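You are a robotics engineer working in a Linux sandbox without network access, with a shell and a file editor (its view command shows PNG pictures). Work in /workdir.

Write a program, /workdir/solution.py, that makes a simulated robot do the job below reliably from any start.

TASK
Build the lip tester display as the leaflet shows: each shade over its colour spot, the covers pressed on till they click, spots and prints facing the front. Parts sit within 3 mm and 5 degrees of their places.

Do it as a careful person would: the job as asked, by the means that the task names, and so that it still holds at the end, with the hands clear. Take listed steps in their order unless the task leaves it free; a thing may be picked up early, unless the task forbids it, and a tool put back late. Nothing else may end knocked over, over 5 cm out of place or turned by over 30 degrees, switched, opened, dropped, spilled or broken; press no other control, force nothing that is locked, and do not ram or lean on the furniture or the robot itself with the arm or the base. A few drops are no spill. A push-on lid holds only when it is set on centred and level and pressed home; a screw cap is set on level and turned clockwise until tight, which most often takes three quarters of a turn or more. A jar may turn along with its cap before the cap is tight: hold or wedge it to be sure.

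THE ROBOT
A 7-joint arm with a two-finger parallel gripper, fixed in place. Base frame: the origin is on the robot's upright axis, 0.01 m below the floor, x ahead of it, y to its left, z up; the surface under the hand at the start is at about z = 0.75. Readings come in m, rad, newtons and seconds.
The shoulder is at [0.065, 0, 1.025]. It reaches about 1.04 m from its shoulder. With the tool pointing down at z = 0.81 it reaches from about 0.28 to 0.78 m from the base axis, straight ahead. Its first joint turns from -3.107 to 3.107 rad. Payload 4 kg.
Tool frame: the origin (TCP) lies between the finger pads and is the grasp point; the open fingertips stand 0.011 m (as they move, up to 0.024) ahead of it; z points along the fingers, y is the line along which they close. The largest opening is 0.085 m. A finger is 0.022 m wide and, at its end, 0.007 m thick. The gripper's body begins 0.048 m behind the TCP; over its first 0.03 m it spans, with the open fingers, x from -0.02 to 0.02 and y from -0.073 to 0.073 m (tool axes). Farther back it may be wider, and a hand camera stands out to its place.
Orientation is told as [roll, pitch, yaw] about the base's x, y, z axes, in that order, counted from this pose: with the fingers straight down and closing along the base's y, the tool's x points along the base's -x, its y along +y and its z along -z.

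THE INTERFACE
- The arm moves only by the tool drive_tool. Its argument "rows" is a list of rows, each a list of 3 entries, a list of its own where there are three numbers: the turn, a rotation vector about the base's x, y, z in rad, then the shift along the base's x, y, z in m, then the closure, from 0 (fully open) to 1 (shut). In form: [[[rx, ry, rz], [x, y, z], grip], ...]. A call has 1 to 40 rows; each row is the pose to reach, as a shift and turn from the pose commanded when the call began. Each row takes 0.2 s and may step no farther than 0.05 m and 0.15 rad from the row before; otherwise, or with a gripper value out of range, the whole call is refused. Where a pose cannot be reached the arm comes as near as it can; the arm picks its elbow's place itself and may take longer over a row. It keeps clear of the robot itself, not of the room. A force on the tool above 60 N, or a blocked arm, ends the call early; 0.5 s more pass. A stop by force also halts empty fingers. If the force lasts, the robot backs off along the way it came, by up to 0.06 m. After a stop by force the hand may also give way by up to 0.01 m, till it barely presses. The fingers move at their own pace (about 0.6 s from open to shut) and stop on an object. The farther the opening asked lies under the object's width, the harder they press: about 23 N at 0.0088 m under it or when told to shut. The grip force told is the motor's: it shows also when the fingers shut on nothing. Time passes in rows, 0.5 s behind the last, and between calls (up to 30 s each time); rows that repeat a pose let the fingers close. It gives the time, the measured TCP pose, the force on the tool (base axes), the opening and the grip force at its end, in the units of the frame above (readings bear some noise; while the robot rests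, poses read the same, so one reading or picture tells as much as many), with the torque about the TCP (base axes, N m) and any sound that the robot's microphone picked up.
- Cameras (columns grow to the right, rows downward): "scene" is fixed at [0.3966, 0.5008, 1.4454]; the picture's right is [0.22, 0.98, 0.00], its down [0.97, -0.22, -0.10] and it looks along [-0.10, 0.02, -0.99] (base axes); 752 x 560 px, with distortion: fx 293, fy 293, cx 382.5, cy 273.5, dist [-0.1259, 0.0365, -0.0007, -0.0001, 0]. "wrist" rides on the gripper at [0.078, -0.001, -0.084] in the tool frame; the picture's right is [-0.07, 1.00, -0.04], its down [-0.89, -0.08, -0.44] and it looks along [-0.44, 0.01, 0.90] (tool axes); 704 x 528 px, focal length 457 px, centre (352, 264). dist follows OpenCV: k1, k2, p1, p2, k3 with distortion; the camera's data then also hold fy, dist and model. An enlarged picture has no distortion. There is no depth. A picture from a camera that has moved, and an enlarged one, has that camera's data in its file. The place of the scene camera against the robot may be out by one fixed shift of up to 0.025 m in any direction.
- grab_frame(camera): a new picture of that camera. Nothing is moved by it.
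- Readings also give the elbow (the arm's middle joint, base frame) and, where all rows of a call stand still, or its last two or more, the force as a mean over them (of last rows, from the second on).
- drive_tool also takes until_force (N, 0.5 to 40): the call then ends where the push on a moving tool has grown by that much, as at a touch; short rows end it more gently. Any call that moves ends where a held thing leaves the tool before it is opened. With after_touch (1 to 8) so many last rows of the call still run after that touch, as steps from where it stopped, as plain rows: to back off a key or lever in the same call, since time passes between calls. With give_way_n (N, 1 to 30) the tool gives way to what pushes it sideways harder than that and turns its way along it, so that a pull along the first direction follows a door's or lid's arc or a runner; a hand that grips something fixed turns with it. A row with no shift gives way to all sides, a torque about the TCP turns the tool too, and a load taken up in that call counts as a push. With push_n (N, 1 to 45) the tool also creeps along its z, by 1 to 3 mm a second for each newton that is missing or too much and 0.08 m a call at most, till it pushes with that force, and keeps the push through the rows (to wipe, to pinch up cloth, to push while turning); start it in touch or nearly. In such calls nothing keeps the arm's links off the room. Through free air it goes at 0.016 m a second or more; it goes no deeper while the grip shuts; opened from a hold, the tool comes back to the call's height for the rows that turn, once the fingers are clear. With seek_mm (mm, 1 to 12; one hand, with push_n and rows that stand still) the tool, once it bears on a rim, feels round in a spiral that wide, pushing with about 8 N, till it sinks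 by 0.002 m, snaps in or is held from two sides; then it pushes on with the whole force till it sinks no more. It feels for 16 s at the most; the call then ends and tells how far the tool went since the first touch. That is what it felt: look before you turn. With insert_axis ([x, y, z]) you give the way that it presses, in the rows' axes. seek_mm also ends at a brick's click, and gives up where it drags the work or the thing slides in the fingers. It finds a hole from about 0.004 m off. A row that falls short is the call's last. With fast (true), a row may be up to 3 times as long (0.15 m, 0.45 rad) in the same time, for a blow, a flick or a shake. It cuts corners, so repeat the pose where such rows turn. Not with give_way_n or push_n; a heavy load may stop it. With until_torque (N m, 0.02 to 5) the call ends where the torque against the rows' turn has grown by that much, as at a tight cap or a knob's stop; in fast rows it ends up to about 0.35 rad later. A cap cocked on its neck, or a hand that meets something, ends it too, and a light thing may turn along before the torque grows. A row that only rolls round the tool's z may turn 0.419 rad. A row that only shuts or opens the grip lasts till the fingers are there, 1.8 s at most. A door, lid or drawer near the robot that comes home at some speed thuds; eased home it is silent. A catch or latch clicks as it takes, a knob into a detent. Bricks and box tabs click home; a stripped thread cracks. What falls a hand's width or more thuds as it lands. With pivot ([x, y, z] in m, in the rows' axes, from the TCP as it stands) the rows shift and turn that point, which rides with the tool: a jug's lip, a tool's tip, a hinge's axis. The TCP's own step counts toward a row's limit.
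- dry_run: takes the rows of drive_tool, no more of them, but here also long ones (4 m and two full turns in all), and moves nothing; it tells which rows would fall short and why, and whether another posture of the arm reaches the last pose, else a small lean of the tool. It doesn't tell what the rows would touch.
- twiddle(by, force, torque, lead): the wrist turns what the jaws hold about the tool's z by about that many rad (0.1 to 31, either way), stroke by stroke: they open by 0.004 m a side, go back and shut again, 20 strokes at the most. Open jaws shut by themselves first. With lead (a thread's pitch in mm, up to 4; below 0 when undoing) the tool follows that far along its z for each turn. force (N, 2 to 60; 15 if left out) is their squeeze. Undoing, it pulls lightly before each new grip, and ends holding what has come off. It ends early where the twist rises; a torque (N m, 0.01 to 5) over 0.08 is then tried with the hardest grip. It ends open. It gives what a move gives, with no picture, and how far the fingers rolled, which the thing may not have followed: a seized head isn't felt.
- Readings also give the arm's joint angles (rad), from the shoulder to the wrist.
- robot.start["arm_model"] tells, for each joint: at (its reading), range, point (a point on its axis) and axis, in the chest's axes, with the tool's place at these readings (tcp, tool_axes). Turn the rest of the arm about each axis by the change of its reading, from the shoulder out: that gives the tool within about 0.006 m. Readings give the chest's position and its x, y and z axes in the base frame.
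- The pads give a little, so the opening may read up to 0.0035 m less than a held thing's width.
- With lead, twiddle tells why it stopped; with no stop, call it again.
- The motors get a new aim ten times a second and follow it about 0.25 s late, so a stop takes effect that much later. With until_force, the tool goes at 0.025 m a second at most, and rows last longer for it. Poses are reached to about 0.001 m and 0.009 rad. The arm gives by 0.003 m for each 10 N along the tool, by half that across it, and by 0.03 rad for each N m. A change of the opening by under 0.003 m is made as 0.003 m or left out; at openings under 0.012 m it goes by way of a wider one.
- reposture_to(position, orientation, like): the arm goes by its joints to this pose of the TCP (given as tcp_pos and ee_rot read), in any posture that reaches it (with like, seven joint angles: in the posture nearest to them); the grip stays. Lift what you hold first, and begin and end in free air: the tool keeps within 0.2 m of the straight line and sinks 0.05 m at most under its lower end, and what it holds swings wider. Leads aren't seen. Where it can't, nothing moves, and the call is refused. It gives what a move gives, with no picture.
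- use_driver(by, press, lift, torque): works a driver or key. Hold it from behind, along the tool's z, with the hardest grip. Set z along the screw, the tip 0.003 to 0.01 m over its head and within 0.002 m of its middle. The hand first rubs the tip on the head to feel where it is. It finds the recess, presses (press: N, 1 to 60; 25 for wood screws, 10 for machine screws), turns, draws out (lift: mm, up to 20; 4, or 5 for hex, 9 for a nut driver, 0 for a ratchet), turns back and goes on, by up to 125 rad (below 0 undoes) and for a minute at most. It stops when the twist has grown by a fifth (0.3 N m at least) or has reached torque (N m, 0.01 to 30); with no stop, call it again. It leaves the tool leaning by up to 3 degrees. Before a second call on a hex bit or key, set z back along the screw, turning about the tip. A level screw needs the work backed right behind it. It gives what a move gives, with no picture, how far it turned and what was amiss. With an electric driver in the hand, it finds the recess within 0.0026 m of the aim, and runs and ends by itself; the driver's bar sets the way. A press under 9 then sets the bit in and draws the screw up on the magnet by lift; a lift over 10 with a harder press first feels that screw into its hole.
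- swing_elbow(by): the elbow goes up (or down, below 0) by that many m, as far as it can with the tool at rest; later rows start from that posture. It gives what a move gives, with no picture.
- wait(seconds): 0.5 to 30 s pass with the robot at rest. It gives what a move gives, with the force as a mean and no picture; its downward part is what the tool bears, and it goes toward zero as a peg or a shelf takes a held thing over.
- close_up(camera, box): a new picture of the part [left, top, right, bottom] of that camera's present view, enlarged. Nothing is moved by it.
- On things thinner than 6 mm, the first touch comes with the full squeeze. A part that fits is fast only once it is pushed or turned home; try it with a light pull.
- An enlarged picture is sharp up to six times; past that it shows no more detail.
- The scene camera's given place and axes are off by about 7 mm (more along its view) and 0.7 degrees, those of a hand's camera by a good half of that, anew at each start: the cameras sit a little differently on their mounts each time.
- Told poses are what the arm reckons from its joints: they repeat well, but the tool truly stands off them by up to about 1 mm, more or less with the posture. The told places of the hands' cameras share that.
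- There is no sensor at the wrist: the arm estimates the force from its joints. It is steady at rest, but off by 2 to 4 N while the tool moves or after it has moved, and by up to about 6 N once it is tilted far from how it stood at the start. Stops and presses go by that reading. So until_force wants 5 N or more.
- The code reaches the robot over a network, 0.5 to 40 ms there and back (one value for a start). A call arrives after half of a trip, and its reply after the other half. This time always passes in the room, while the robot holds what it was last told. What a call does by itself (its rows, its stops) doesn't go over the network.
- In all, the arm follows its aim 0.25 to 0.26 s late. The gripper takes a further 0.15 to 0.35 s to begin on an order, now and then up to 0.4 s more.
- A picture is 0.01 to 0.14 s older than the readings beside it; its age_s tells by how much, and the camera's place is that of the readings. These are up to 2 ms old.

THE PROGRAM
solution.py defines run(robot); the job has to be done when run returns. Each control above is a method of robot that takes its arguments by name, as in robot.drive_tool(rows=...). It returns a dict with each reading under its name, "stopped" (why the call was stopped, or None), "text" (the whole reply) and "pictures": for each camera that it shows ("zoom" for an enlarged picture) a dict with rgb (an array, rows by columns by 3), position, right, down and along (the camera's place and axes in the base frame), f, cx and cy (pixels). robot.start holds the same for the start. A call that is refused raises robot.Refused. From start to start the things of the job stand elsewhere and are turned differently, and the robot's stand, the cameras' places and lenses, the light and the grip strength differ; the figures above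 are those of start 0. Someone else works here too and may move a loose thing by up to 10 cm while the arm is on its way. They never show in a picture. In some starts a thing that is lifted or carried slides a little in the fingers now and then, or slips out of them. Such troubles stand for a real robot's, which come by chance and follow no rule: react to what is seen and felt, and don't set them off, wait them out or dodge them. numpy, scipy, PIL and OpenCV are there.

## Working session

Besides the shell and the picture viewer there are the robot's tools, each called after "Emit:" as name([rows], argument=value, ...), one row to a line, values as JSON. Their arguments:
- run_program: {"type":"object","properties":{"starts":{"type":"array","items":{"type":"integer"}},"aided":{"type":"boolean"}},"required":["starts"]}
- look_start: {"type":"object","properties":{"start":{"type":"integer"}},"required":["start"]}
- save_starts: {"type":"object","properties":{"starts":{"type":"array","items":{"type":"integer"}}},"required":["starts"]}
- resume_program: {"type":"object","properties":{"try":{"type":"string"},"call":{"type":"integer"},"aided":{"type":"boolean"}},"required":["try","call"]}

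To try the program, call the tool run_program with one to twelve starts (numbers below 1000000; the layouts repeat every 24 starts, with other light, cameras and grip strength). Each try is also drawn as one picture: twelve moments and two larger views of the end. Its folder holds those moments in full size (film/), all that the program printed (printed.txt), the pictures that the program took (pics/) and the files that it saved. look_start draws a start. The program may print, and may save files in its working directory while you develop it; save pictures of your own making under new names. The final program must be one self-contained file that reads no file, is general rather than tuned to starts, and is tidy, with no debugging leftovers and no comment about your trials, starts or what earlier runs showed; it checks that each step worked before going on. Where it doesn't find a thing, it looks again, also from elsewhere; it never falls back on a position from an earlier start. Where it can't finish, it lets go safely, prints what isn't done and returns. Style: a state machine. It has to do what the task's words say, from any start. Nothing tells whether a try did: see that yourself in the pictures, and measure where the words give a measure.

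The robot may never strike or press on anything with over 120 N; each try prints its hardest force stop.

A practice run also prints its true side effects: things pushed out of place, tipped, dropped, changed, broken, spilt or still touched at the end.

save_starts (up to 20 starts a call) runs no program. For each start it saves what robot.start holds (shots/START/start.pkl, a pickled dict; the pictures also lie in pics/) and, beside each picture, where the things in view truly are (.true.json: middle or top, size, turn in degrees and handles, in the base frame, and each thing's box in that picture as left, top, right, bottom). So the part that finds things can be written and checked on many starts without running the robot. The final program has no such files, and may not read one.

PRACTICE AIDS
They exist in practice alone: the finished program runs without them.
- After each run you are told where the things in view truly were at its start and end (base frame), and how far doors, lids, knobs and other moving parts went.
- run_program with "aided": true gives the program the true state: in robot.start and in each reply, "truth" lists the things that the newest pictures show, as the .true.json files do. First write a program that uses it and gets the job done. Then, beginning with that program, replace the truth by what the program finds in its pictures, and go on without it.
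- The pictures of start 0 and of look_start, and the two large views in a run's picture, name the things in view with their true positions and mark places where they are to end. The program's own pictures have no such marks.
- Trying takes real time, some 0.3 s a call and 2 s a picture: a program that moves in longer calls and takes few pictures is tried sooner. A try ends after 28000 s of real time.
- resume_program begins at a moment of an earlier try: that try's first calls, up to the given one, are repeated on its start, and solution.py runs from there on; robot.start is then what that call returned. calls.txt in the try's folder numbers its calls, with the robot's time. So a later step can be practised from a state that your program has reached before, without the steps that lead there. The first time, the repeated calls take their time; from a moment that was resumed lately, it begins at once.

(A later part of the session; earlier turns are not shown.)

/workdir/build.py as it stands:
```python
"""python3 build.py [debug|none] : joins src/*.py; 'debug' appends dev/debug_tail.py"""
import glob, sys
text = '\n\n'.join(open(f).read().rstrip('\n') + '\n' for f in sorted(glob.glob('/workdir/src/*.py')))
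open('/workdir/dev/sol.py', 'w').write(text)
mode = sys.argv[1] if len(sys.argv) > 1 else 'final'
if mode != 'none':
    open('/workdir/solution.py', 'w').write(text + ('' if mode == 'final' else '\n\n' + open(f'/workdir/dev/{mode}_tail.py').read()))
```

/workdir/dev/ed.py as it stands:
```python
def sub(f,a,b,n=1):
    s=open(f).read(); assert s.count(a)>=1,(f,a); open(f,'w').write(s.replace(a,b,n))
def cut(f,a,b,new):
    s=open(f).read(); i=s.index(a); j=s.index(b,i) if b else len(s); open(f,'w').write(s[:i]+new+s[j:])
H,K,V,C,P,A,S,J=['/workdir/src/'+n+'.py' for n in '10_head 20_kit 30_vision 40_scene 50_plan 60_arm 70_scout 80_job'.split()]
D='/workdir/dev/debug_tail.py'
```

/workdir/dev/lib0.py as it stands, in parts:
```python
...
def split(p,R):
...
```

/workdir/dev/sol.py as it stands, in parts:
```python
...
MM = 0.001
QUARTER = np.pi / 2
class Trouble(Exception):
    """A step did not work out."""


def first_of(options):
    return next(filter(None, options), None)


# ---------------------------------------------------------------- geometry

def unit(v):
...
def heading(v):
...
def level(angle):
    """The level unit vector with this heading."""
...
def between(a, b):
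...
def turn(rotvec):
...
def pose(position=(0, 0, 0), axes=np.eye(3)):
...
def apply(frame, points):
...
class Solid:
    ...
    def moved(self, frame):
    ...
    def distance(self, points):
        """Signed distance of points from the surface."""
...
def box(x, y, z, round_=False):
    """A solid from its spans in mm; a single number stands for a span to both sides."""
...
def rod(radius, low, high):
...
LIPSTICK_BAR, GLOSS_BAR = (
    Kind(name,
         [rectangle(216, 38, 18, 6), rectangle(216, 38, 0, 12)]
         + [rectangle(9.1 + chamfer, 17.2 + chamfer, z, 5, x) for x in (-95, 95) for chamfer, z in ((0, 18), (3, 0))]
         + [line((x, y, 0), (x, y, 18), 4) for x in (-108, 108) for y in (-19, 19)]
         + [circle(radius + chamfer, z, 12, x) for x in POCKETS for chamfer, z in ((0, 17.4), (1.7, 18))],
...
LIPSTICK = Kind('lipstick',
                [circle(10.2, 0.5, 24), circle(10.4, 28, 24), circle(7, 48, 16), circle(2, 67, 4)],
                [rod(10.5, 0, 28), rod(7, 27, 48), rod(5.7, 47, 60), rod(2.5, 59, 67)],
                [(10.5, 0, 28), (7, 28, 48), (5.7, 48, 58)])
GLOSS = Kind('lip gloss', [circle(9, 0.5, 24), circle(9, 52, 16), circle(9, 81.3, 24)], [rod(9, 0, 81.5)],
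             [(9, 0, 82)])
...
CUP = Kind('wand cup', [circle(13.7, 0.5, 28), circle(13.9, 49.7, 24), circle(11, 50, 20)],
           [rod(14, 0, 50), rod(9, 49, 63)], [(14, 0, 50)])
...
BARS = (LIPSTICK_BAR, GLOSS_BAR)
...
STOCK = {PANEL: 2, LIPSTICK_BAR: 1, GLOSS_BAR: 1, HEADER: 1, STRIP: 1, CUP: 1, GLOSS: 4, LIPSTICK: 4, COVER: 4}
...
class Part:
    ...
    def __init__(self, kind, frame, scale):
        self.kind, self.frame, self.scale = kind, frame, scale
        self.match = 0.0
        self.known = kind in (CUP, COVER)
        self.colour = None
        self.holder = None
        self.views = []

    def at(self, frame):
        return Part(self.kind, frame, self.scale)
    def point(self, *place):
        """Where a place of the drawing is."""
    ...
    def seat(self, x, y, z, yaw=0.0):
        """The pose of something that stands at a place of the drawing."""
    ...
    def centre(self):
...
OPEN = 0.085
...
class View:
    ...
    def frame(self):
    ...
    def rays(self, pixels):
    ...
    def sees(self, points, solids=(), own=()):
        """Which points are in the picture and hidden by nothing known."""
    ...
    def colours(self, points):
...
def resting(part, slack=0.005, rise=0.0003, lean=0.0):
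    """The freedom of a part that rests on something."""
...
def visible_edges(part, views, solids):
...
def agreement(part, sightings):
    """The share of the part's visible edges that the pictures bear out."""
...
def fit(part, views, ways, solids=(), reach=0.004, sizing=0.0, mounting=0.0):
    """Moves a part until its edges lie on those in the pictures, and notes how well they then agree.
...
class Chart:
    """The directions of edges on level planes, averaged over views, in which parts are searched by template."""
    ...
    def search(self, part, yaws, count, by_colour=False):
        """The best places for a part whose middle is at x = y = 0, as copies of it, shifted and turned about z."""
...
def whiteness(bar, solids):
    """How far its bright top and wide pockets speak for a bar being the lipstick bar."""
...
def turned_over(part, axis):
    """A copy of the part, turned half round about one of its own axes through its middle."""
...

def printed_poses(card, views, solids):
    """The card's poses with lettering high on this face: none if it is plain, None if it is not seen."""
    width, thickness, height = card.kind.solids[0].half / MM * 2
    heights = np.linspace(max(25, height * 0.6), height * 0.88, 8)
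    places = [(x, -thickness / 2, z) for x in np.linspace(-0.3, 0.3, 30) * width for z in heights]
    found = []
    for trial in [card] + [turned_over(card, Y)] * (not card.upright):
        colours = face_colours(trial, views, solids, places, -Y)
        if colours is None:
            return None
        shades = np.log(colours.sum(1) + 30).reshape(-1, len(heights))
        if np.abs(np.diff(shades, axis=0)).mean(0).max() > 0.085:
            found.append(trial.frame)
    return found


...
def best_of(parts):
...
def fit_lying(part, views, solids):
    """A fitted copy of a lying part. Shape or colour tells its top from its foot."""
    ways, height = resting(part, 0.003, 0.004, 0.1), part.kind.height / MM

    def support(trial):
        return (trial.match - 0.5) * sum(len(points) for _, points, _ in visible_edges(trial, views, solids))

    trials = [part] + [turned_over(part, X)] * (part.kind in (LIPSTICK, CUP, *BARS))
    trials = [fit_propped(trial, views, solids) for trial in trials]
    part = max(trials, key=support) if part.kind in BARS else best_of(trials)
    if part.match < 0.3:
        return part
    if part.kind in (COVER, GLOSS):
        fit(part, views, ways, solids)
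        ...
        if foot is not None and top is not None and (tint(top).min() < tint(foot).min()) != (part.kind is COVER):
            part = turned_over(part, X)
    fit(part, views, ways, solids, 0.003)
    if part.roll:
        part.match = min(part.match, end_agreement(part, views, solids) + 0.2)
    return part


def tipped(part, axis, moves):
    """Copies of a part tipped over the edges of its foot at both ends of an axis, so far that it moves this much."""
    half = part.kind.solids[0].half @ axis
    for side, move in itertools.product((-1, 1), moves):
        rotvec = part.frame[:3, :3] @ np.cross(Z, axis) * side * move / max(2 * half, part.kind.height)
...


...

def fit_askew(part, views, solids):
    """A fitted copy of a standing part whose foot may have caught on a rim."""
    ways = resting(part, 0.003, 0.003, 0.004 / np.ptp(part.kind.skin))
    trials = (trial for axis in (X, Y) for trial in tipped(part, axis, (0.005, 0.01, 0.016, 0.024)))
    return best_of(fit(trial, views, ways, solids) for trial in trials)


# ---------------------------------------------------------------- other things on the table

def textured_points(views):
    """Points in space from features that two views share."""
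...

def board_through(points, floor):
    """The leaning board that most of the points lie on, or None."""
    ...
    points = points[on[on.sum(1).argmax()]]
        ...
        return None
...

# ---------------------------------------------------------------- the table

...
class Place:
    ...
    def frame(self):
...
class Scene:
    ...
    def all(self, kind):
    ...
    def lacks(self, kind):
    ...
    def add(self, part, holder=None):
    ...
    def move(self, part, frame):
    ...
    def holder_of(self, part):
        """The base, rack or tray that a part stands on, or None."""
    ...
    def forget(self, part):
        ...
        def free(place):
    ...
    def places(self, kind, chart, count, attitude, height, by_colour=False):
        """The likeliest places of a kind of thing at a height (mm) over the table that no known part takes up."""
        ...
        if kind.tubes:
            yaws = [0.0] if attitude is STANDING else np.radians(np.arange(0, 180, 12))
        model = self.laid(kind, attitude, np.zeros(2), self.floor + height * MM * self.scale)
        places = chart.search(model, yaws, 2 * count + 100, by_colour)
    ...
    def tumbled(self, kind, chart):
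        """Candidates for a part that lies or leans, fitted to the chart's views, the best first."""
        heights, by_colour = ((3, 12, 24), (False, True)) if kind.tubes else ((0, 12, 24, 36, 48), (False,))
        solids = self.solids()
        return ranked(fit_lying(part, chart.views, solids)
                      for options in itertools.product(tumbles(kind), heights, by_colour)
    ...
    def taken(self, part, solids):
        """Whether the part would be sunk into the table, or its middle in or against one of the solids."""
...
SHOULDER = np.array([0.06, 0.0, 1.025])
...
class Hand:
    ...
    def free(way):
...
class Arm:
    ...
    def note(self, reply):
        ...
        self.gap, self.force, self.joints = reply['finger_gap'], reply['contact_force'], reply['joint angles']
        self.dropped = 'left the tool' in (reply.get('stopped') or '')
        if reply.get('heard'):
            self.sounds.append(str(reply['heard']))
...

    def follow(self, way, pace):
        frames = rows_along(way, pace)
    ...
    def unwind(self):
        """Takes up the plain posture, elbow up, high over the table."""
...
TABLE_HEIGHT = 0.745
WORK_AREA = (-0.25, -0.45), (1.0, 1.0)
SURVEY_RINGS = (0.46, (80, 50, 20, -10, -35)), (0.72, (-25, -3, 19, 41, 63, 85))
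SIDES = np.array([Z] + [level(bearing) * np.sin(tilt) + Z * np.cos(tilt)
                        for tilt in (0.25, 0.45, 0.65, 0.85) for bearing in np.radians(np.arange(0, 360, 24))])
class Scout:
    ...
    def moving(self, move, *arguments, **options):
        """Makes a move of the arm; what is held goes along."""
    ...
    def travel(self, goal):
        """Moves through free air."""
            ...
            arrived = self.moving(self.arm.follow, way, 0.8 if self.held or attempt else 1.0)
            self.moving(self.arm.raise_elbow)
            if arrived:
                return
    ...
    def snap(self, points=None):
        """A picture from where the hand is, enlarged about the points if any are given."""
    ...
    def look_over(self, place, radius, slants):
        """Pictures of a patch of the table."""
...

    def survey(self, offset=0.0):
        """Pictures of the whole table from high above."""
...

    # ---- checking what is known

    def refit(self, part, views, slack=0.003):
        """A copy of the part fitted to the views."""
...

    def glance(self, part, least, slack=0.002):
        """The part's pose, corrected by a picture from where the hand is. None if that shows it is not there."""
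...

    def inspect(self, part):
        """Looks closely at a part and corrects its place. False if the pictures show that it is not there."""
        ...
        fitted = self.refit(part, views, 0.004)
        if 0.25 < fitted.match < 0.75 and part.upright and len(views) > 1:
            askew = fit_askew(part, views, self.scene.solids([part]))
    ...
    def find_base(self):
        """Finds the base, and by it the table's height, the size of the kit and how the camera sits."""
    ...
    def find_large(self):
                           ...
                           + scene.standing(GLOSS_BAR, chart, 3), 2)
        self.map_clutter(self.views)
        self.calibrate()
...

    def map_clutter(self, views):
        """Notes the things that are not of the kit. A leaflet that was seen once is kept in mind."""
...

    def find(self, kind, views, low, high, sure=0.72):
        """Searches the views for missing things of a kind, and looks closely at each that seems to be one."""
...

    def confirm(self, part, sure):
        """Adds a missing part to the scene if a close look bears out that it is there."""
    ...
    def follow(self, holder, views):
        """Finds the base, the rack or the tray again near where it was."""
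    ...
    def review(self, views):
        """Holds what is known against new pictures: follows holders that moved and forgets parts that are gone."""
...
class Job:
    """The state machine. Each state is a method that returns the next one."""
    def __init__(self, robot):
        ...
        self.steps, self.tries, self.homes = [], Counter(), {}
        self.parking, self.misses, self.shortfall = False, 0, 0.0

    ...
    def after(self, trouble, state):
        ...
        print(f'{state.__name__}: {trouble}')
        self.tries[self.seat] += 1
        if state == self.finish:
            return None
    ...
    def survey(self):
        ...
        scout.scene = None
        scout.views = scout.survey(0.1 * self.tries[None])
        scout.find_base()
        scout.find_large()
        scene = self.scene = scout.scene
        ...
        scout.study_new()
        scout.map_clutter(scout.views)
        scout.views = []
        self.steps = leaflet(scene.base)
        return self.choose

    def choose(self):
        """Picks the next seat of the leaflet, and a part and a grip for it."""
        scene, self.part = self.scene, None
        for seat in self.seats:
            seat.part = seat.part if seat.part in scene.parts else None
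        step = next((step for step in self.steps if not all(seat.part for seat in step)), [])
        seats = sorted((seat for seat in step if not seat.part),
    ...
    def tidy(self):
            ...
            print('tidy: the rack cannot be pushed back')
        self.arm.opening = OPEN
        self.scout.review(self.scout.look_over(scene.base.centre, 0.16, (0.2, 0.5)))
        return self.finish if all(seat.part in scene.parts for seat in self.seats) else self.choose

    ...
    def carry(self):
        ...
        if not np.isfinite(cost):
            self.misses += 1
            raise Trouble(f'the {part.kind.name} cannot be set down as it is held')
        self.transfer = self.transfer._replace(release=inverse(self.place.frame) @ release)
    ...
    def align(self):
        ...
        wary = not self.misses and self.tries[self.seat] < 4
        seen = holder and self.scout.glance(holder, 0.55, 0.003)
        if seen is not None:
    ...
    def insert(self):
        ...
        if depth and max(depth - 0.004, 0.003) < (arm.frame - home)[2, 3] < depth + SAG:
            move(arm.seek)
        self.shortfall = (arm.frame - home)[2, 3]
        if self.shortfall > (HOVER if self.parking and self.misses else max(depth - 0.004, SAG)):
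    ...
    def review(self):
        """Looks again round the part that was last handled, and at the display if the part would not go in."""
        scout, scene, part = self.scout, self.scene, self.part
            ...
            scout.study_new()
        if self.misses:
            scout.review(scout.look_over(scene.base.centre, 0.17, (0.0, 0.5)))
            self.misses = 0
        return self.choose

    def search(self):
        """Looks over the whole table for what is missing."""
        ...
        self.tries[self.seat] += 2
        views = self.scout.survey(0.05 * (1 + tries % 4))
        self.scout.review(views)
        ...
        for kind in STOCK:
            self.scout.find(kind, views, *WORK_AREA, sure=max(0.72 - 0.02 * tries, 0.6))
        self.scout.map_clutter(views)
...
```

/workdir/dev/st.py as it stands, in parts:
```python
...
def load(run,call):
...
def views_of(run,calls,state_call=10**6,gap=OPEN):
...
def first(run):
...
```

View /tmp/p.png

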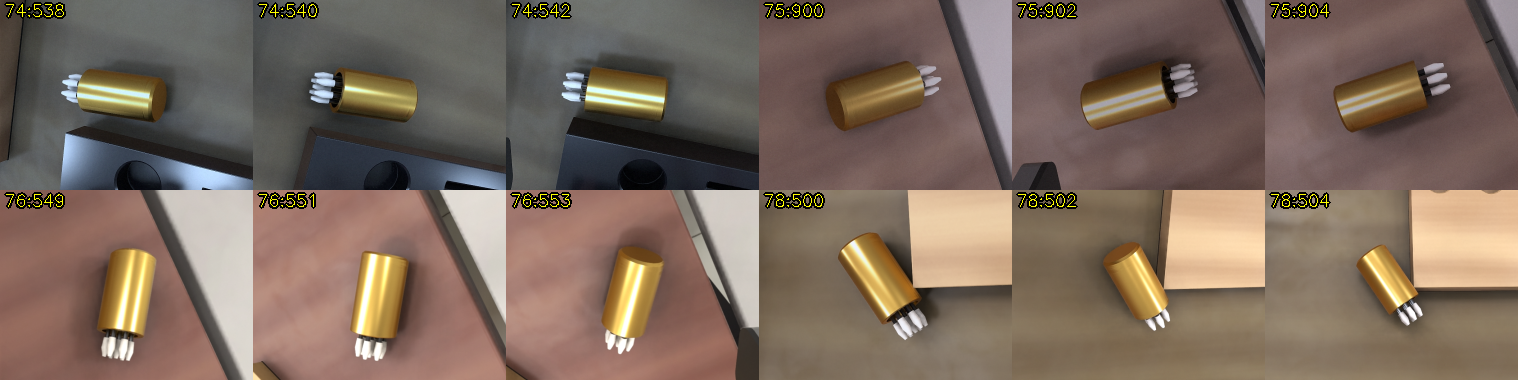

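```bash
cd /workdir/dev && export OMP_NUM_THREADS=1; cp -r ../src /tmp/src_032; cat > /tmp/e.py <<'E'
from ed import *
# ---- bumps
sub(H,'''    """A step did not work out."""
''','''    """A step did not work out."""
    weight = 1


class Bump(Trouble):
    """The hand met something on a way that was thought free. It counts as many tries."""
    weight = 5
''')
sub(A,'''        self.dropped = 'left the tool' in (reply.get('stopped') or '')
''','''        stop = reply.get('stopped') or ''
        self.dropped, self.bumped = 'left the tool' in stop, 'its limit' in stop or 'something outside' in stop
''')
sub(S,'''            self.moving(self.arm.raise_elbow)
''','''            if self.arm.bumped:
                raise Bump('the hand met something on its way')
            self.moving(self.arm.raise_elbow)
''')
sub(J,'''        self.tries[self.seat] += 1
        if state == self.finish:''','''        self.tries[self.seat] += getattr(trouble, 'weight', 1)
        if state == self.finish:''')
# ---- cup
sub(C,'''def printed_poses(''','''def streakiness(cup, views, solids):
    """How streaky the pictures are where the cup's wands would stick out."""
    steps = [np.zeros(1)]
    for view in views:
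        across = level(heading(apply(inverse(cup.frame), view.eye)) + QUARTER)
        for z in (57, 59, 61):
            points = np.array([cup.point(*across * x + Z * z) for x in range(-10, 11)])
            seen = view.sees(points, solids + cup.solids()[:1])
            steps.append(np.abs(np.diff(np.log(view.colours(points).sum(1) + 30)))[seen[1:] & seen[:-1]])
    return np.concatenate(steps).mean()


def printed_poses(''')
sub(C,"(part.kind in (LIPSTICK, CUP, *BARS))","(part.kind in (LIPSTICK, *BARS))")
sub(C,'''            part = turned_over(part, X)
    fit(part, views, ways, solids, 0.003)''','''            part = turned_over(part, X)
    elif part.kind is CUP:
        fit(part, views, ways, solids)
        other = part.at(part.seat(0, 0, 50) @ pose(axes=turn(X * np.pi)))
        part = max(part, other, key=lambda cup: streakiness(cup, views, solids))
    fit(part, views, ways, solids, 0.003)''')
sub(C,'''np.radians(np.arange(0, 180, 12))
''','''np.radians(np.arange(0, 360 if kind is LIPSTICK else 180, 12))
''')
# ---- boards
cut(C,'def board_through','# ---------------------------------------------------------------- the table','''def heaps_in(views, known, floor):
    """Groups of textured points that stand over the table and are not on a known solid."""
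    points = textured_points(views)
    keep = points[:, 2] > floor + 0.012
    for solid in known:
        keep &= solid.distance(points) > 0.015
    labels = fclusterdata(points[keep], 0.07, 'distance') if keep.sum() > 1 else []
    return [points[keep][labels == label] for label in np.unique(labels)]


def board_through(points, floor):
    """The leaning board that most of the points lie on, or None."""
    triples = points[np.random.default_rng(0).integers(len(points), size=(300, 3))]
    normals = unit(np.cross(triples[:, 1] - triples[:, 0], triples[:, 2] - triples[:, 0]))
    on = np.abs(normals @ points.T - (normals * triples[:, 0]).sum(1, keepdims=True)) < 0.004
    on &= np.abs(np.abs(normals[:, 2:]) - 0.5) < 0.2
    points = points[on[on.sum(1).argmax()]]
    if len(points) < 15 or np.ptp(points[:, 2]) < 0.06:
        return None
    middle = points.mean(0)
    normal = np.linalg.svd(points - middle, full_matrices=False)[2][2]
    normal *= np.sign(normal[2])
    across = unit(np.cross(Z, normal))
    up = np.cross(normal, across)
    foot = middle + up * (floor - middle[2]) / up[2]
    along = (points - foot) @ across / MM
    return box((along.min() - 30, along.max() + 30), (-10, 420), (-60, 2)).moved(pose(foot, np.c_[across, up, normal]))


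def carton_under(points, floor):
    """The low carton whose print the points are, or None."""
    top = np.median(points, axis=0)
    if len(points) < 8 or top[2] > floor + 0.06:
        return None
    return rod(28, (floor - top[2]) / MM, 0).moved(pose(top))


''')
sub(S,'''SURVEY_RINGS = (0.46, (80, 50, 20, -10, -35)), (0.72, (-25, -3, 19, 41, 63, 85))
''','')
cut(S,'    def survey(self','    # ---- checking what is known','''    def sweep(self, radius, height, pitch, bearings):
        """Pictures from an arc about the shoulder, looking down and by the pitch outward."""
        views = []
        for outward in map(level, np.radians(bearings)):
            eye, right = np.r_[SHOULDER[:2], TABLE_HEIGHT + height] + radius * outward, np.cross(outward, Z)
            self.travel(pose(eye, turn(right * pitch) @ np.c_[right, -outward, -Z]) @ inverse(self.camera))
            views.append(self.snap())
        return views

    def survey(self, offset):
        """Pictures of the whole table from high above, this many degrees off the usual places."""
        return (self.sweep(0.46, 0.455, 0.0, np.array([80, 50, 20, -10, -35]) - offset)
                + self.sweep(0.72, 0.455, 0.0, np.arange(-25, 90, 22) - offset))

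''')
cut(S,'    def map_clutter','    def find(self','''    def find_leaflets(self, views):
        floor = self.scene.floor
        self.scene.clutter = list(filter(None, (board_through(heap, floor) for heap in heaps_in(views, (), floor))))

    def find_cartons(self, views):
        scene = self.scene
        leaflets = [solid for solid in scene.clutter if not solid.round]
        heaps = heaps_in(views, scene.solids() + leaflets, scene.floor)
        scene.clutter = leaflets + list(filter(None, (carton_under(heap, scene.floor) for heap in heaps)))

''')
sub(S,'self.map_clutter(','self.find_cartons(')
sub(J,'scout.map_clutter(','scout.find_cartons(',9)
sub(J,'''        scout.views = scout.survey(0.1 * self.tries[None])
        scout.find_base()
''','''        scout.views = overview = scout.survey(6 * self.tries[None])
        outlook = scout.sweep(0.58, 0.6, 0.5, np.arange(85, -15, -19))
        scout.find_base()
        scout.find_leaflets(outlook)
''')
sub(J,'''        scout.views = []
        self.steps''','''        scout.views, scout.at_first = overview, [part.at(part.frame) for part in scene.parts]
        self.steps''')
sub(J,'self.scout.survey(0.05 * (1 + tries % 4))','self.scout.survey(3 * (1 + tries % 4))')
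sub(J,'sure=max(0.72 - 0.02 * tries, 0.6)','sure=max(0.72 - 0.015 * tries, 0.64)')
# ---- false finds
sub(S,'''        self.views = []

    def hand''','''        self.views, self.at_first = [], []

    def hand''')
cut(S,'    def confirm(self','    def follow(self','''    def mistaken(self, part):
        """Whether this is the other bar, or a thing that lay here while all parts of its kind stood elsewhere."""
        scene = self.scene
        if part.kind in BARS and sum(other.kind in BARS for other in scene.parts) == 1:
            return (whiteness(part, scene.solids([part])) > 0) != (part.kind is LIPSTICK_BAR)
        elsewhere = [other for other in self.at_first
                     if other.kind is part.kind and np.linalg.norm(other.centre - part.centre) > 0.02]
        solids = [solid for other in self.at_first for solid in other.solids()]
        return (len(elsewhere) == STOCK[part.kind]
                and agreement(part, visible_edges(part, self.views, solids)) > 0.7 * part.match)

    def confirm(self, part, sure):
        """Adds a missing part to the scene if a close look bears out that it is there."""
        scene = self.scene
        if scene.lacks(part.kind):
            self.inspect(scene.add(part, part.holder or scene.holder_of(part)))
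            if part.match > sure and not (self.mistaken(part) or scene.taken(part, scene.solids([part, part.holder]))):
                scene.missed.pop(part.kind, None)
            else:
                scene.forget(part)
        return part in scene.parts

''')
E
PYTHONPATH=$PYTHONPATH:. python3 /tmp/e.py && python3 ../build.py none
cat > t37.py <<'E'
from st import *
for run,calls,place in (('032_start74',(538,540,542),None),('032_start75',(900,902,904),None),('032_start76',(549,551,553),None),('032_start76',(620,622,624),None),('032_start78',(500,502,504),None),('032_start78',(506,508,510),None),('032_start78',(524,526,528),None),('032_start73',(641,643,645),None),('032_start73',(672,674,676),None)):
    j=load(run,calls[0]); sc=j.scene
    for p in sc.all(CUP): sc.forget(p)
    V=views_of(run,calls); 
    # point where the view axes meet
    A=0;b=0
    for v in V:
        r=v.rays(np.array([v.size/2]))[0]; M=np.eye(3)-np.outer(r,r); A=A+M; b=b+M@v.eye
    c=np.linalg.solve(A,b)
    ch=Chart(V,c-.06,c+.06,.002); p=sc.tumbled(CUP,ch)[0]
    o=p.at(p.seat(0,0,50)@pose(axes=turn(X*np.pi)))
    j0=first(run); V0=views_of(run,range(2,26))
    print(run,calls,'%.2f'%p.match,p.centre,'streak %.3f other %.3f'%(streakiness(p,V,sc.solids()),streakiness(o,V,sc.solids())),'old',len(V0),'%.2f'%agreement(p,visible_edges(p,V0,j0.scene.solids())))
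E
python3 t37.py
```

```text
032_start74 (538, 540, 542) 0.75 [0.463 0.543 0.747] streak 0.283 other 0.026 old 11 0.06
032_start75 (900, 902, 904) 0.76 [ 0.666 -0.24   0.746] streak 0.267 other 0.019 old 11 0.04
032_start76 (549, 551, 553) 0.74 [0.652 0.306 0.758] streak 0.193 other 0.012 old 11 0.01
032_start76 (620, 622, 624) 0.79 [0.637 0.287 0.759] streak 0.255 other 0.009 old 11 0.00
032_start78 (500, 502, 504) 0.70 [0.549 0.126 0.763] streak 0.302 other 0.009 old 11 0.05
032_start78 (506, 508, 510) 0.72 [0.549 0.126 0.763] streak 0.267 other 0.012 old 11 0.05
032_start78 (524, 526, 528) 0.72 [0.549 0.125 0.765] streak 0.254 other 0.008 old 11 0.05
032_start73 (641, 643, 645) 0.71 [0.215 0.81  0.759] streak 0.126 other 0.011 old 11 0.53
032_start73 (672, 674, 676) 0.73 [0.213 0.813 0.758] streak 0.121 other 0.011 old 11 0.29
```

```bash
cd /workdir/dev && export OMP_NUM_THREADS=1; sed -i 's/> 0.7 \* part.match)/> 0.55 * part.match)/' ../src/70_scout.py; awk '$1>=286 && $1<=330' ../runs/032_start83/log.txt | cut -c1-170 | grep -v "refit review\|refit follow" | head -24; awk '$1>=340 && $1<=372' ../runs/032_start75/log.txt | cut -c1-220 | grep -v "refit review\|refit follow" | head -14; python3 pics.py 032_start83:301,303,305,307,309 032_start75:365 cols=3 scale=.6
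```

```text
 286  519    down [0.4 0.5 0.4] F [-1.0, 1.4, 1.9] q [ 0.8  0.7 -0.2  1.6  0.1  0.8  0.4]
 289  522   refit check lipstick  1 0.87 d [ 0.8 -0.   0.1] err[ 0.5 -0.4 -0.7] yaw - tilt 0
 289  522  clear 0.61
 289  522 CHOOSE lip gloss (-60, 0, 5)  cost 0.0 width 19 tilt 0 [ 0.  0. 80.] lean 0
 291  525   refit approach lip gloss  1 0.91 d [ 0.   0.1 -0.1] err[-0.2  0.2 -0.8] yaw - tilt 0
 294  529   refit pick lip gloss  1 0.90 d [-0.2 -0.2 -0. ] err[-0.3  0.  -0.8] yaw - tilt 0
 296  532   picked gap 19.2 q [ 0.6  0.8 -0.   1.2  0.   1.2  0.1]
 297  534    !! drive_tool None thud  [0.778, 0.74, -0.066, 1.033, 0.051, 1.37, 0.08]
 299  536 NOTE DROP 3 gap 0.0
 299  536 NOTE forget lip gloss [468.2 427.7 927.7] 0.96
 299  536 TROUBLE carry the lip gloss slipped out of the fingers -> recover tcp [468.1 427.7 964. ] gap 0.0
 305  545   look_over 3 [('lip gloss', [537, 483, 751], 102.0, 90), ('lip gloss', [481, 379, 789], 169.0, 30)]
 309  551   refit inspect lip gloss  2 0.18 d [-2.5 -0.1  0. ] err[14.3  7.1  1.1] yaw - tilt 30
 309  551 NOTE forget lip gloss [497.8 386.2 790.1] 0.18
 315  567   refit inspect lip gloss lying 3 0.86 d [ 0.8  0.4 -0.6] err[ 0.3 -0.1 -0.5] yaw - tilt 90
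 321  574   refit inspect lip gloss lying 3 0.83 d [  7.    3.  -17.6] err[ 0.6 -0.3  0.2] yaw - tilt 90
 327  580   refit inspect lip gloss lying 3 0.36 d [ 0.9 -3.5 -5.7] err[26.5 56.  25.1] yaw - tilt 90
 327  580   study lip gloss [537.3 482.9 750.5] [246.0, 138.5, 72.0] err[ 0.3 -0.1 -0.5] yaw - tilt 90
 348  635    !! swing_elbow None None SHORT [-1.077, 0.679, -0.176, 2.112, -1.161, 0.904, 2.023]
 353  648   refit inspect lipstick lying 3 0.80 d [ 0.1 -0.3 -0.1] err[-0.2 -0.7  0.3] yaw - tilt 90
 353  648 NOTE GIVEUP lipstick
 353  648  clear 0.84
 353  648 CHOOSE lip gloss (-60, 0, 5)  cost 0.0 width 17 tilt 0 [ 0.   0.  73.7] lean 0
 355  653   refit approach lip gloss  1 0.90 d [-0.   0.5 -0. ] err[-0.2  0.5  0. ] yaw - tilt 0
 358  656   refit pick lip gloss  1 0.94 d [ 0.1  0.1 -0. ] err[-0.1  0.6 -0. ] yaw - tilt 0
 360  659   picked gap 17.1 q [-0.5  0.7 -0.1  1.4  0.1  1.  -0.6]
 363  665 NOTE DROP 10 gap 0.0
 363  665 NOTE forget lip gloss [598.8  -5.7 908.8] 0.95
 363  665 TROUBLE carry the lip gloss slipped out of the fingers -> recover tcp [598.7  -5.6 943.7] gap 0.0
 369  673   look_over 3 [(' lipstick', [588, 16, 765], 102.0, 90), ('lip gloss', [605, 7, 838], -6.0, 90)]
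```

View /tmp/p.png

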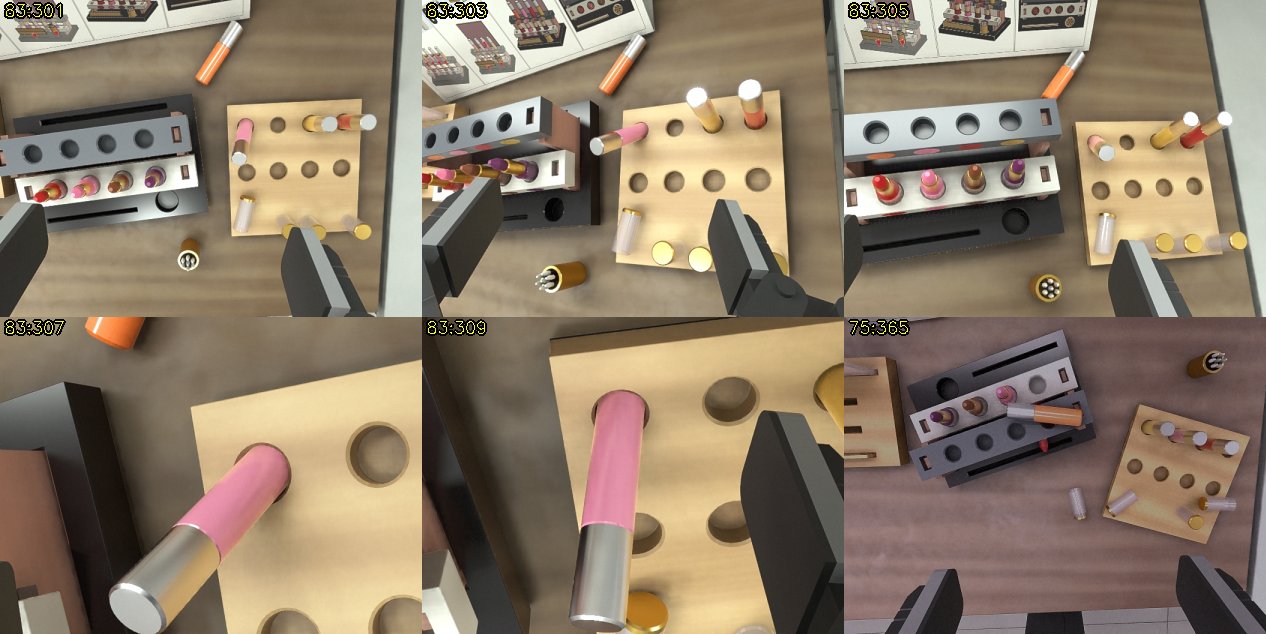

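```bash
cd /workdir && python3 - <<'E'
import glob,re,numpy as np,collections
R=collections.defaultdict(list)
for f in sorted(glob.glob('runs/0[23]*/log.txt')):
    if f<'runs/025': continue
    for l in open(f):
        m=re.search(r'refit (align|approach|pick) (.*?) +(lying)? ?1 (\d\.\d\d) d \[(.*?)\] err\[(.*?)\]',l)
        if m:
            d=np.array(m[5].split(),float); e=np.array(m[6].split(),float)
            R[m[1],m[2],m[3]].append((float(m[4]),np.linalg.norm(e[:2]),np.linalg.norm((e-d)[:2]),f[5:16]+':'+l.split()[0]))
for k in sorted(R,key=str):
    a=R[k]; m=np.array([x[0] for x in a])
    print(k,len(a),'min %.2f p5 %.2f med %.2f'%(m.min(),np.percentile(m,5),np.median(m)),'err med %.1f/%.1f'%(np.median([x[1] for x in a]),np.median([x[2] for x in a])),[('%.2f %.1f/%.1f %s'%x) for x in sorted(a) if (x[0]<.67 or x[1]>2.2) and k[0]=='align'][:9])
E
```

```text
('align', 'display base', None) 160 min 0.08 p5 0.78 med 0.89 err med 0.7/0.6 ['0.08 2.6/0.7 031_start70:500', '0.57 0.5/0.5 031_start70:538', '0.60 0.9/0.1 031_start53:527', '0.65 1.4/0.8 029_start62:434', '0.86 2.5/0.6 032_start74:244', '0.91 2.3/3.2 032_start74:210']
('align', 'gloss bar', None) 70 min 0.68 p5 0.83 med 0.89 err med 0.6/0.8 ['0.90 2.3/1.5 032_start74:373']
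('align', 'lipstick bar', None) 96 min 0.64 p5 0.69 med 0.88 err med 0.7/0.8 ['0.64 47.2/47.0 027_start15:208', '0.66 47.2/47.2 027_start15:293', '0.67 47.3/47.1 027_start15:245', '0.68 46.2/48.1 027_start15:252', '0.68 47.4/47.3 027_start15:344', '0.69 46.8/47.0 027_start15:201', '0.70 46.9/47.1 027_start15:300', '0.71 46.7/47.2 027_start15:337']
('align', 'lipstick', None) 74 min 0.47 p5 0.54 med 0.74 err med 0.7/1.3 ['0.47 3.3/0.8 031_start70:348', '0.50 0.8/0.7 031_start70:378', '0.53 0.3/1.6 027_start9/:382', '0.53 4.3/2.6 032_start76:480', '0.55 3.6/2.5 032_start76:449', '0.60 0.4/1.2 027_start9/:359', '0.60 1.1/0.6 031_start66:370', '0.60 2.7/1.7 032_start76:422', '0.60 4.6/2.6 032_start76:510']
('approach', 'gloss bar', None) 27 min 0.82 p5 0.93 med 0.96 err med 0.6/0.6 []
('approach', 'header card', None) 21 min 0.83 p5 0.86 med 0.92 err med 0.8/1.0 []
('approach', 'lip gloss', 'lying') 3 min 0.72 p5 0.72 med 0.77 err med 0.8/0.9 []
('approach', 'lip gloss', None) 74 min 0.77 p5 0.80 med 0.88 err med 0.7/0.7 []
('approach', 'lipstick bar', None) 30 min 0.16 p5 0.81 med 0.95 err med 0.7/0.7 []
('approach', 'lipstick', 'lying') 3 min 0.79 p5 0.79 med 0.80 err med 0.4/0.3 []
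('approach', 'lipstick', None) 92 min 0.81 p5 0.84 med 0.88 err med 0.6/0.6 []
('approach', 'price strip', 'lying') 6 min 0.35 p5 0.47 med 0.90 err med 2.1/2.3 []
('approach', 'price strip', None) 18 min 0.68 p5 0.72 med 0.82 err med 1.3/0.8 []
('approach', 'side panel', None) 60 min 0.64 p5 0.76 med 0.89 err med 0.7/0.6 []
('approach', 'wand cup', 'lying') 8 min 0.62 p5 0.63 med 0.74 err med 12.0/12.2 []
('approach', 'wand cup', None) 28 min 0.38 p5 0.70 med 0.90 err med 0.9/1.0 []
('pick', 'gloss bar', None) 27 min 0.78 p5 0.93 med 0.95 err med 0.8/0.6 []
('pick', 'header card', None) 21 min 0.69 p5 0.83 med 0.89 err med 0.8/0.9 []
('pick', 'lip gloss', 'lying') 3 min 0.78 p5 0.78 med 0.82 err med 0.6/0.8 []
('pick', 'lip gloss', None) 74 min 0.82 p5 0.84 med 0.90 err med 0.8/0.7 []
('pick', 'lipstick bar', None) 28 min 0.42 p5 0.83 med 0.95 err med 0.8/0.7 []
('pick', 'lipstick', None) 87 min 0.78 p5 0.84 med 0.89 err med 0.6/0.5 []
('pick', 'price strip', None) 14 min 0.70 p5 0.71 med 0.90 err med 0.8/0.6 []
('pick', 'side panel', None) 57 min 0.82 p5 0.84 med 0.89 err med 0.7/0.7 []
('pick', 'wand cup', 'lying') 2 min 0.56 p5 0.56 med 0.57 err med 7.1/7.2 []
('pick', 'wand cup', None) 18 min 0.88 p5 0.88 med 0.91 err med 0.6/0.6 []
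```

```bash
cd /workdir/dev && export OMP_NUM_THREADS=1; cat > /tmp/e.py <<'E'
from ed import *
sub(C,"    half = part.kind.solids[0].half @ axis\n","    half = np.linalg.norm(part.kind.solids[0].half * axis)\n")
cut(C,'def fit_askew','# ---------------------------------------------------------------- other things','''def fit_askew(part, views, solids):
    """A fitted copy of a standing part whose foot may have caught on a rim, or that leans in a wide pocket."""
    ways = resting(part, 0.003, 0.003, 0.004 / np.ptp(part.kind.skin))
    axes = map(level, np.radians(np.arange(0, 180, 30 if part.kind.tubes else 90)))
    moves = (0.005, 0.01, 0.016, 0.024) + (0.033, 0.042) * bool(part.kind.tubes)
    return best_of(fit(trial, views, ways, solids, 0.006) for axis in axes for trial in tipped(part, axis, moves))


''')
sub(S,"if 0.25 < fitted.match < 0.75 and","if fitted.match < 0.75 and")
sub(C,'''        heights, by_colour = ((3, 12, 24), (False, True)) if kind.tubes else ((0, 12, 24, 36, 48), (False,))
        solids = self.solids()
''','''        heights = (3, 12, 24, 62, 102) if kind.tubes else (0, 12, 24, 36, 48)
        solids, by_colour = self.solids(), {False, bool(kind.tubes)}
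''')
cut(S,'    def glance(self','    def inspect','''    def glance(self, part, least, slack=0.002, sure=0.0):
        """The part's pose, corrected by a picture from where the hand is. None if that shows it is not there."""
        views = [self.snap()]
        if sum(len(points) for _, points, _ in visible_edges(part, views, self.scene.solids([part]))) < 30:
            return part.frame
        seen = self.refit(part, views, slack)
        return None if seen.match < least else seen.frame if seen.match > sure else part.frame

''')
sub(J,"self.scout.glance(holder, 0.55, 0.003)","self.scout.glance(holder, 0.42, 0.003, sure=0.64)")
sub(J,"self.parking, self.misses, self.shortfall = False, 0, 0.0","self.parking, self.jostled, self.misses, self.shortfall = False, False, 0, 0.0")
sub(J,'''        scene, self.part = self.scene, None
        for seat''','''        scene, self.part = self.scene, None
        if self.jostled:
            return self.resight
        for seat''')
sub(J,'''        self.arm.opening = OPEN
        self.scout.review(self.scout.look_over(scene.base.centre, 0.16, (0.2, 0.5)))
''','''        self.resight()
''')
sub(J,'''            move(arm.seek)
''','''            self.jostled = True
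            move(arm.seek)
''')
sub(J,'''        self.misses += 1
        if self.misses > 1:''','''        self.misses, self.jostled = self.misses + 1, True
        if self.misses > 1:''')
sub(J,'''Looks again round the part that was last handled, and at the display if the part would not go in.''','''Looks again round the part that was last handled.''')
sub(J,'''        if self.misses:
            scout.review(scout.look_over(scene.base.centre, 0.17, (0.0, 0.5)))
            self.misses = 0
        return self.choose
''','''        return self.choose

    def resight(self):
        """Looks whether the display has moved or lost a part."""
        self.arm.opening, self.jostled = OPEN, False
        self.scout.review(self.scout.look_over(self.scene.base.centre, 0.16, (0.2, 0.5)))
        return self.choose
''')
E
PYTHONPATH=$PYTHONPATH:. python3 /tmp/e.py && python3 ../build.py none
cat > /tmp/a.py <<'E'
from st import *
run='032_start83'; j=load(run,289); sc=j.scene; V=views_of(run,(307,309))
g=min(sc.all(GLOSS),key=lambda p:np.linalg.norm(p.centre-[.498,.386,.79]))
t=time.time(); p=fit_askew(g,V,sc.solids(sc.all(GLOSS))); print(p.match,p.centre,np.degrees(between(p.axis,Z)),time.time()-t)
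E
PYTHONPATH=$PYTHONPATH:. python3 /tmp/a.py
for r in 73 74 75 76 78 83; do echo == $r; grep  "price strip" ../runs/032_start$r/log.txt | grep -E "TROUBLE|CHOOSE|refit approach|drag" | cut -c1-150 | head -14; done
```

```text
0.9056538657377694 [0.481 0.379 0.79 ] 29.32920869080013 0.7430918216705322
== 73
 795 1443 CHOOSE price strip (-40, -61.5, 8)  cost 1.1 width 4 tilt 5 [ 1.2  0.  54.1] lean 11
 797 1455   refit approach price strip  1 0.73 d [ 1.5  1.3 -0. ] err[2.6 0.8 0.1] yaw -0.2 tilt 4
 804 1467 TROUBLE carry the price strip slipped out of the fingers -> recover tcp [ 211.2  558.9 1049.8] gap 0.0
 824 1513   refit drag price strip lying 1 0.89 d [-0.  -0.6 -0. ] err[-0.2 -0.5 -0.8] yaw 0.1 tilt 90
 827 1523 NOTE drag price strip [ 13.  -22.5   0. ]
 843 1557   refit drag price strip lying 1 0.86 d [ 0.1 -0.4 -0. ] err[-0.4 -0.4 -0.7] yaw 0.4 tilt 90
 846 1567 NOTE drag price strip [ 13.  -22.5   0. ]
 862 1601   refit drag price strip lying 1 0.78 d [ 0.4 -0.2  0. ] err[ 0.4  0.5 -0.8] yaw -0.2 tilt 90
 865 1611 NOTE drag price strip [ 13.  -22.5   0. ]
 881 1644   refit drag price strip lying 1 0.71 d [ 0.5 -0.1  0. ] err[ 0.1  0.7 -0.5] yaw -0.2 tilt 90
 884 1655 NOTE drag price strip [ 13.  -22.5   0. ]
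 898 1676 CHOOSE price strip (-40, -61.5, 8) parking cost 4.0 width 41 tilt 90 [52.3 21.6 20.4] lean 90
 901 1693   refit approach price strip lying 1 0.91 d [-0.  -0.6 -0. ] err[-0.6 -0.1 -0.6] yaw 0.4 tilt 90
 905 1700 TROUBLE pick the fingers did not close on the price strip -> recover tcp [258.3 500.3 799.2] gap 57.0
== 74
 683 1166 CHOOSE price strip (-40, -61.5, 8)  cost 0.8 width 4 tilt 0 [ 0.   0.  49.2] lean 11
 685 1180   refit approach price strip  1 0.75 d [ 1.7  0.8 -0. ] err[ 1.4 -0.6  1.3] yaw 0.2 tilt 4
 693 1194 TROUBLE carry the price strip slipped out of the fingers -> recover tcp [326.  594.3 998.4] gap 0.0
 715 1236 CHOOSE price strip (-40, -61.5, 8) parking cost 3.2 width 40 tilt 90 [  5.1 -23.5  19.9] lean 90
 717 1263   refit approach price strip lying 1 0.94 d [-0.3  0.4  0.1] err[-1.7 -1.6  0.9] yaw 0.3 tilt 92
 721 1269 TROUBLE pick the fingers did not close on the price strip -> recover tcp [374.3 580.5 789. ] gap 56.4
 734 1286 CHOOSE price strip (-40, -61.5, 8) parking cost 3.3 width 40 tilt 90 [-12.8 -22.8  19.9] lean 90
 736 1317   refit approach price strip lying 1 0.91 d [-0.2  0.5  0. ] err[-1.6 -1.4  0.7] yaw 0.2 tilt 90
 740 1323 TROUBLE pick the fingers did not close on the price strip -> recover tcp [382.9 603.1 787.6] gap 48.4
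 754 1344 CHOOSE price strip (-40, -61.5, 8) parking cost 2.6 width 40 tilt 90 [ 26.  -23.5  19.9] lean 90
 756 1371   refit approach price strip lying 1 0.89 d [0.  0.2 0.1] err[-1.1 -1.8  0.8] yaw 0.2 tilt 90
 760 1377 TROUBLE pick the fingers did not close on the price strip -> recover tcp [378.9 564.9 786.5] gap 55.6
 793 1436 CHOOSE price strip (-40, -61.5, 8) parking cost 2.0 width 40 tilt 90 [-9.4 21.7 19.9] lean 90
 795 1468   refit approach price strip lying 1 0.85 d [1.2 0.3 0.1] err[-0.  -1.2 -1. ] yaw 0.1 tilt 100
== 75
1032 1894 CHOOSE price strip (-40, -61.5, 8)  cost 0.3 width 4 tilt 0 [-19.   0.  47.] lean 0
1034 1906   refit approach price strip  1 0.94 d [-0.1 -0.1  0.1] err[0.5 0.1 0.2] yaw 0.4 tilt 0
1042 1917 TROUBLE carry the price strip slipped out of the fingers -> recover tcp [552.2 320.5 977.4] gap 0.0
1242 2296 CHOOSE price strip (-40, -61.5, 8)  cost 2.0 width 4 tilt 10 [-35.6   0.   54.2] lean 0
1244 2302   refit approach price strip  1 0.74 d [0.2 0.2 0. ] err[ 189.1 -145.5    1.8] yaw 9.9 tilt 2
1248 2308 TROUBLE pick the fingers did not close on the price strip -> recover tcp [723.9 190.3 791.2] gap 9.9
== 76
== 78
 685 1181 CHOOSE price strip (-40, -61.5, 8)  cost 1.2 width 4 tilt 0 [-20.2   0.   51.4] lean 11
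 687 1194   refit approach price strip  1 0.68 d [ 1.4  0.5 -0. ] err[3.2 0.5 0.1] yaw 0.2 tilt 4
 695 1205 TROUBLE carry the price strip slipped out of the fingers -> recover tcp [ 355.   488.9 1048.7] gap 0.0
 711 1249   refit drag price strip lying 1 0.65 d [1.  0.6 0. ] err[1.1 0.1 0.4] yaw 0.3 tilt 90
 714 1259 NOTE drag price strip [-26.   0.   0.]
== 83
 696 1180 CHOOSE price strip (-40, -61.5, 8)  cost 0.8 width 4 tilt 0 [ 0.   0.  49.9] lean 11
 698 1193   refit approach price strip  1 0.91 d [-0.7  1.   0. ] err[-0.2 -0.1  0.4] yaw -0.2 tilt 0
 706 1205 TROUBLE carry the price strip slipped out of the fingers -> recover tcp [148.4 597.3 965. ] gap 0.0
```

```bash
cd /workdir && cat > dev/x1_tail.py <<'E'
import pickle
def run(robot):
    j = Job(robot); scout = j.scout
    j.arm.unwind()
    scout.views = scout.survey(0)
    outlook = scout.sweep(0.58, 0.6, 0.5, np.arange(85, -15, -19))
    scout.find_base()
    scout.find_leaflets(outlook)
    pickle.dump((scout.mount, scout.scene.floor), open('mount.pkl', 'wb'))
    print([(c.centre[:2].round(2).tolist(), round(float(c.half[0]), 2), round(float(c.frame[2, 2]), 2)) for c in scout.scene.clutter])
E
python3 build.py x1
```

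```text
(no output)
```

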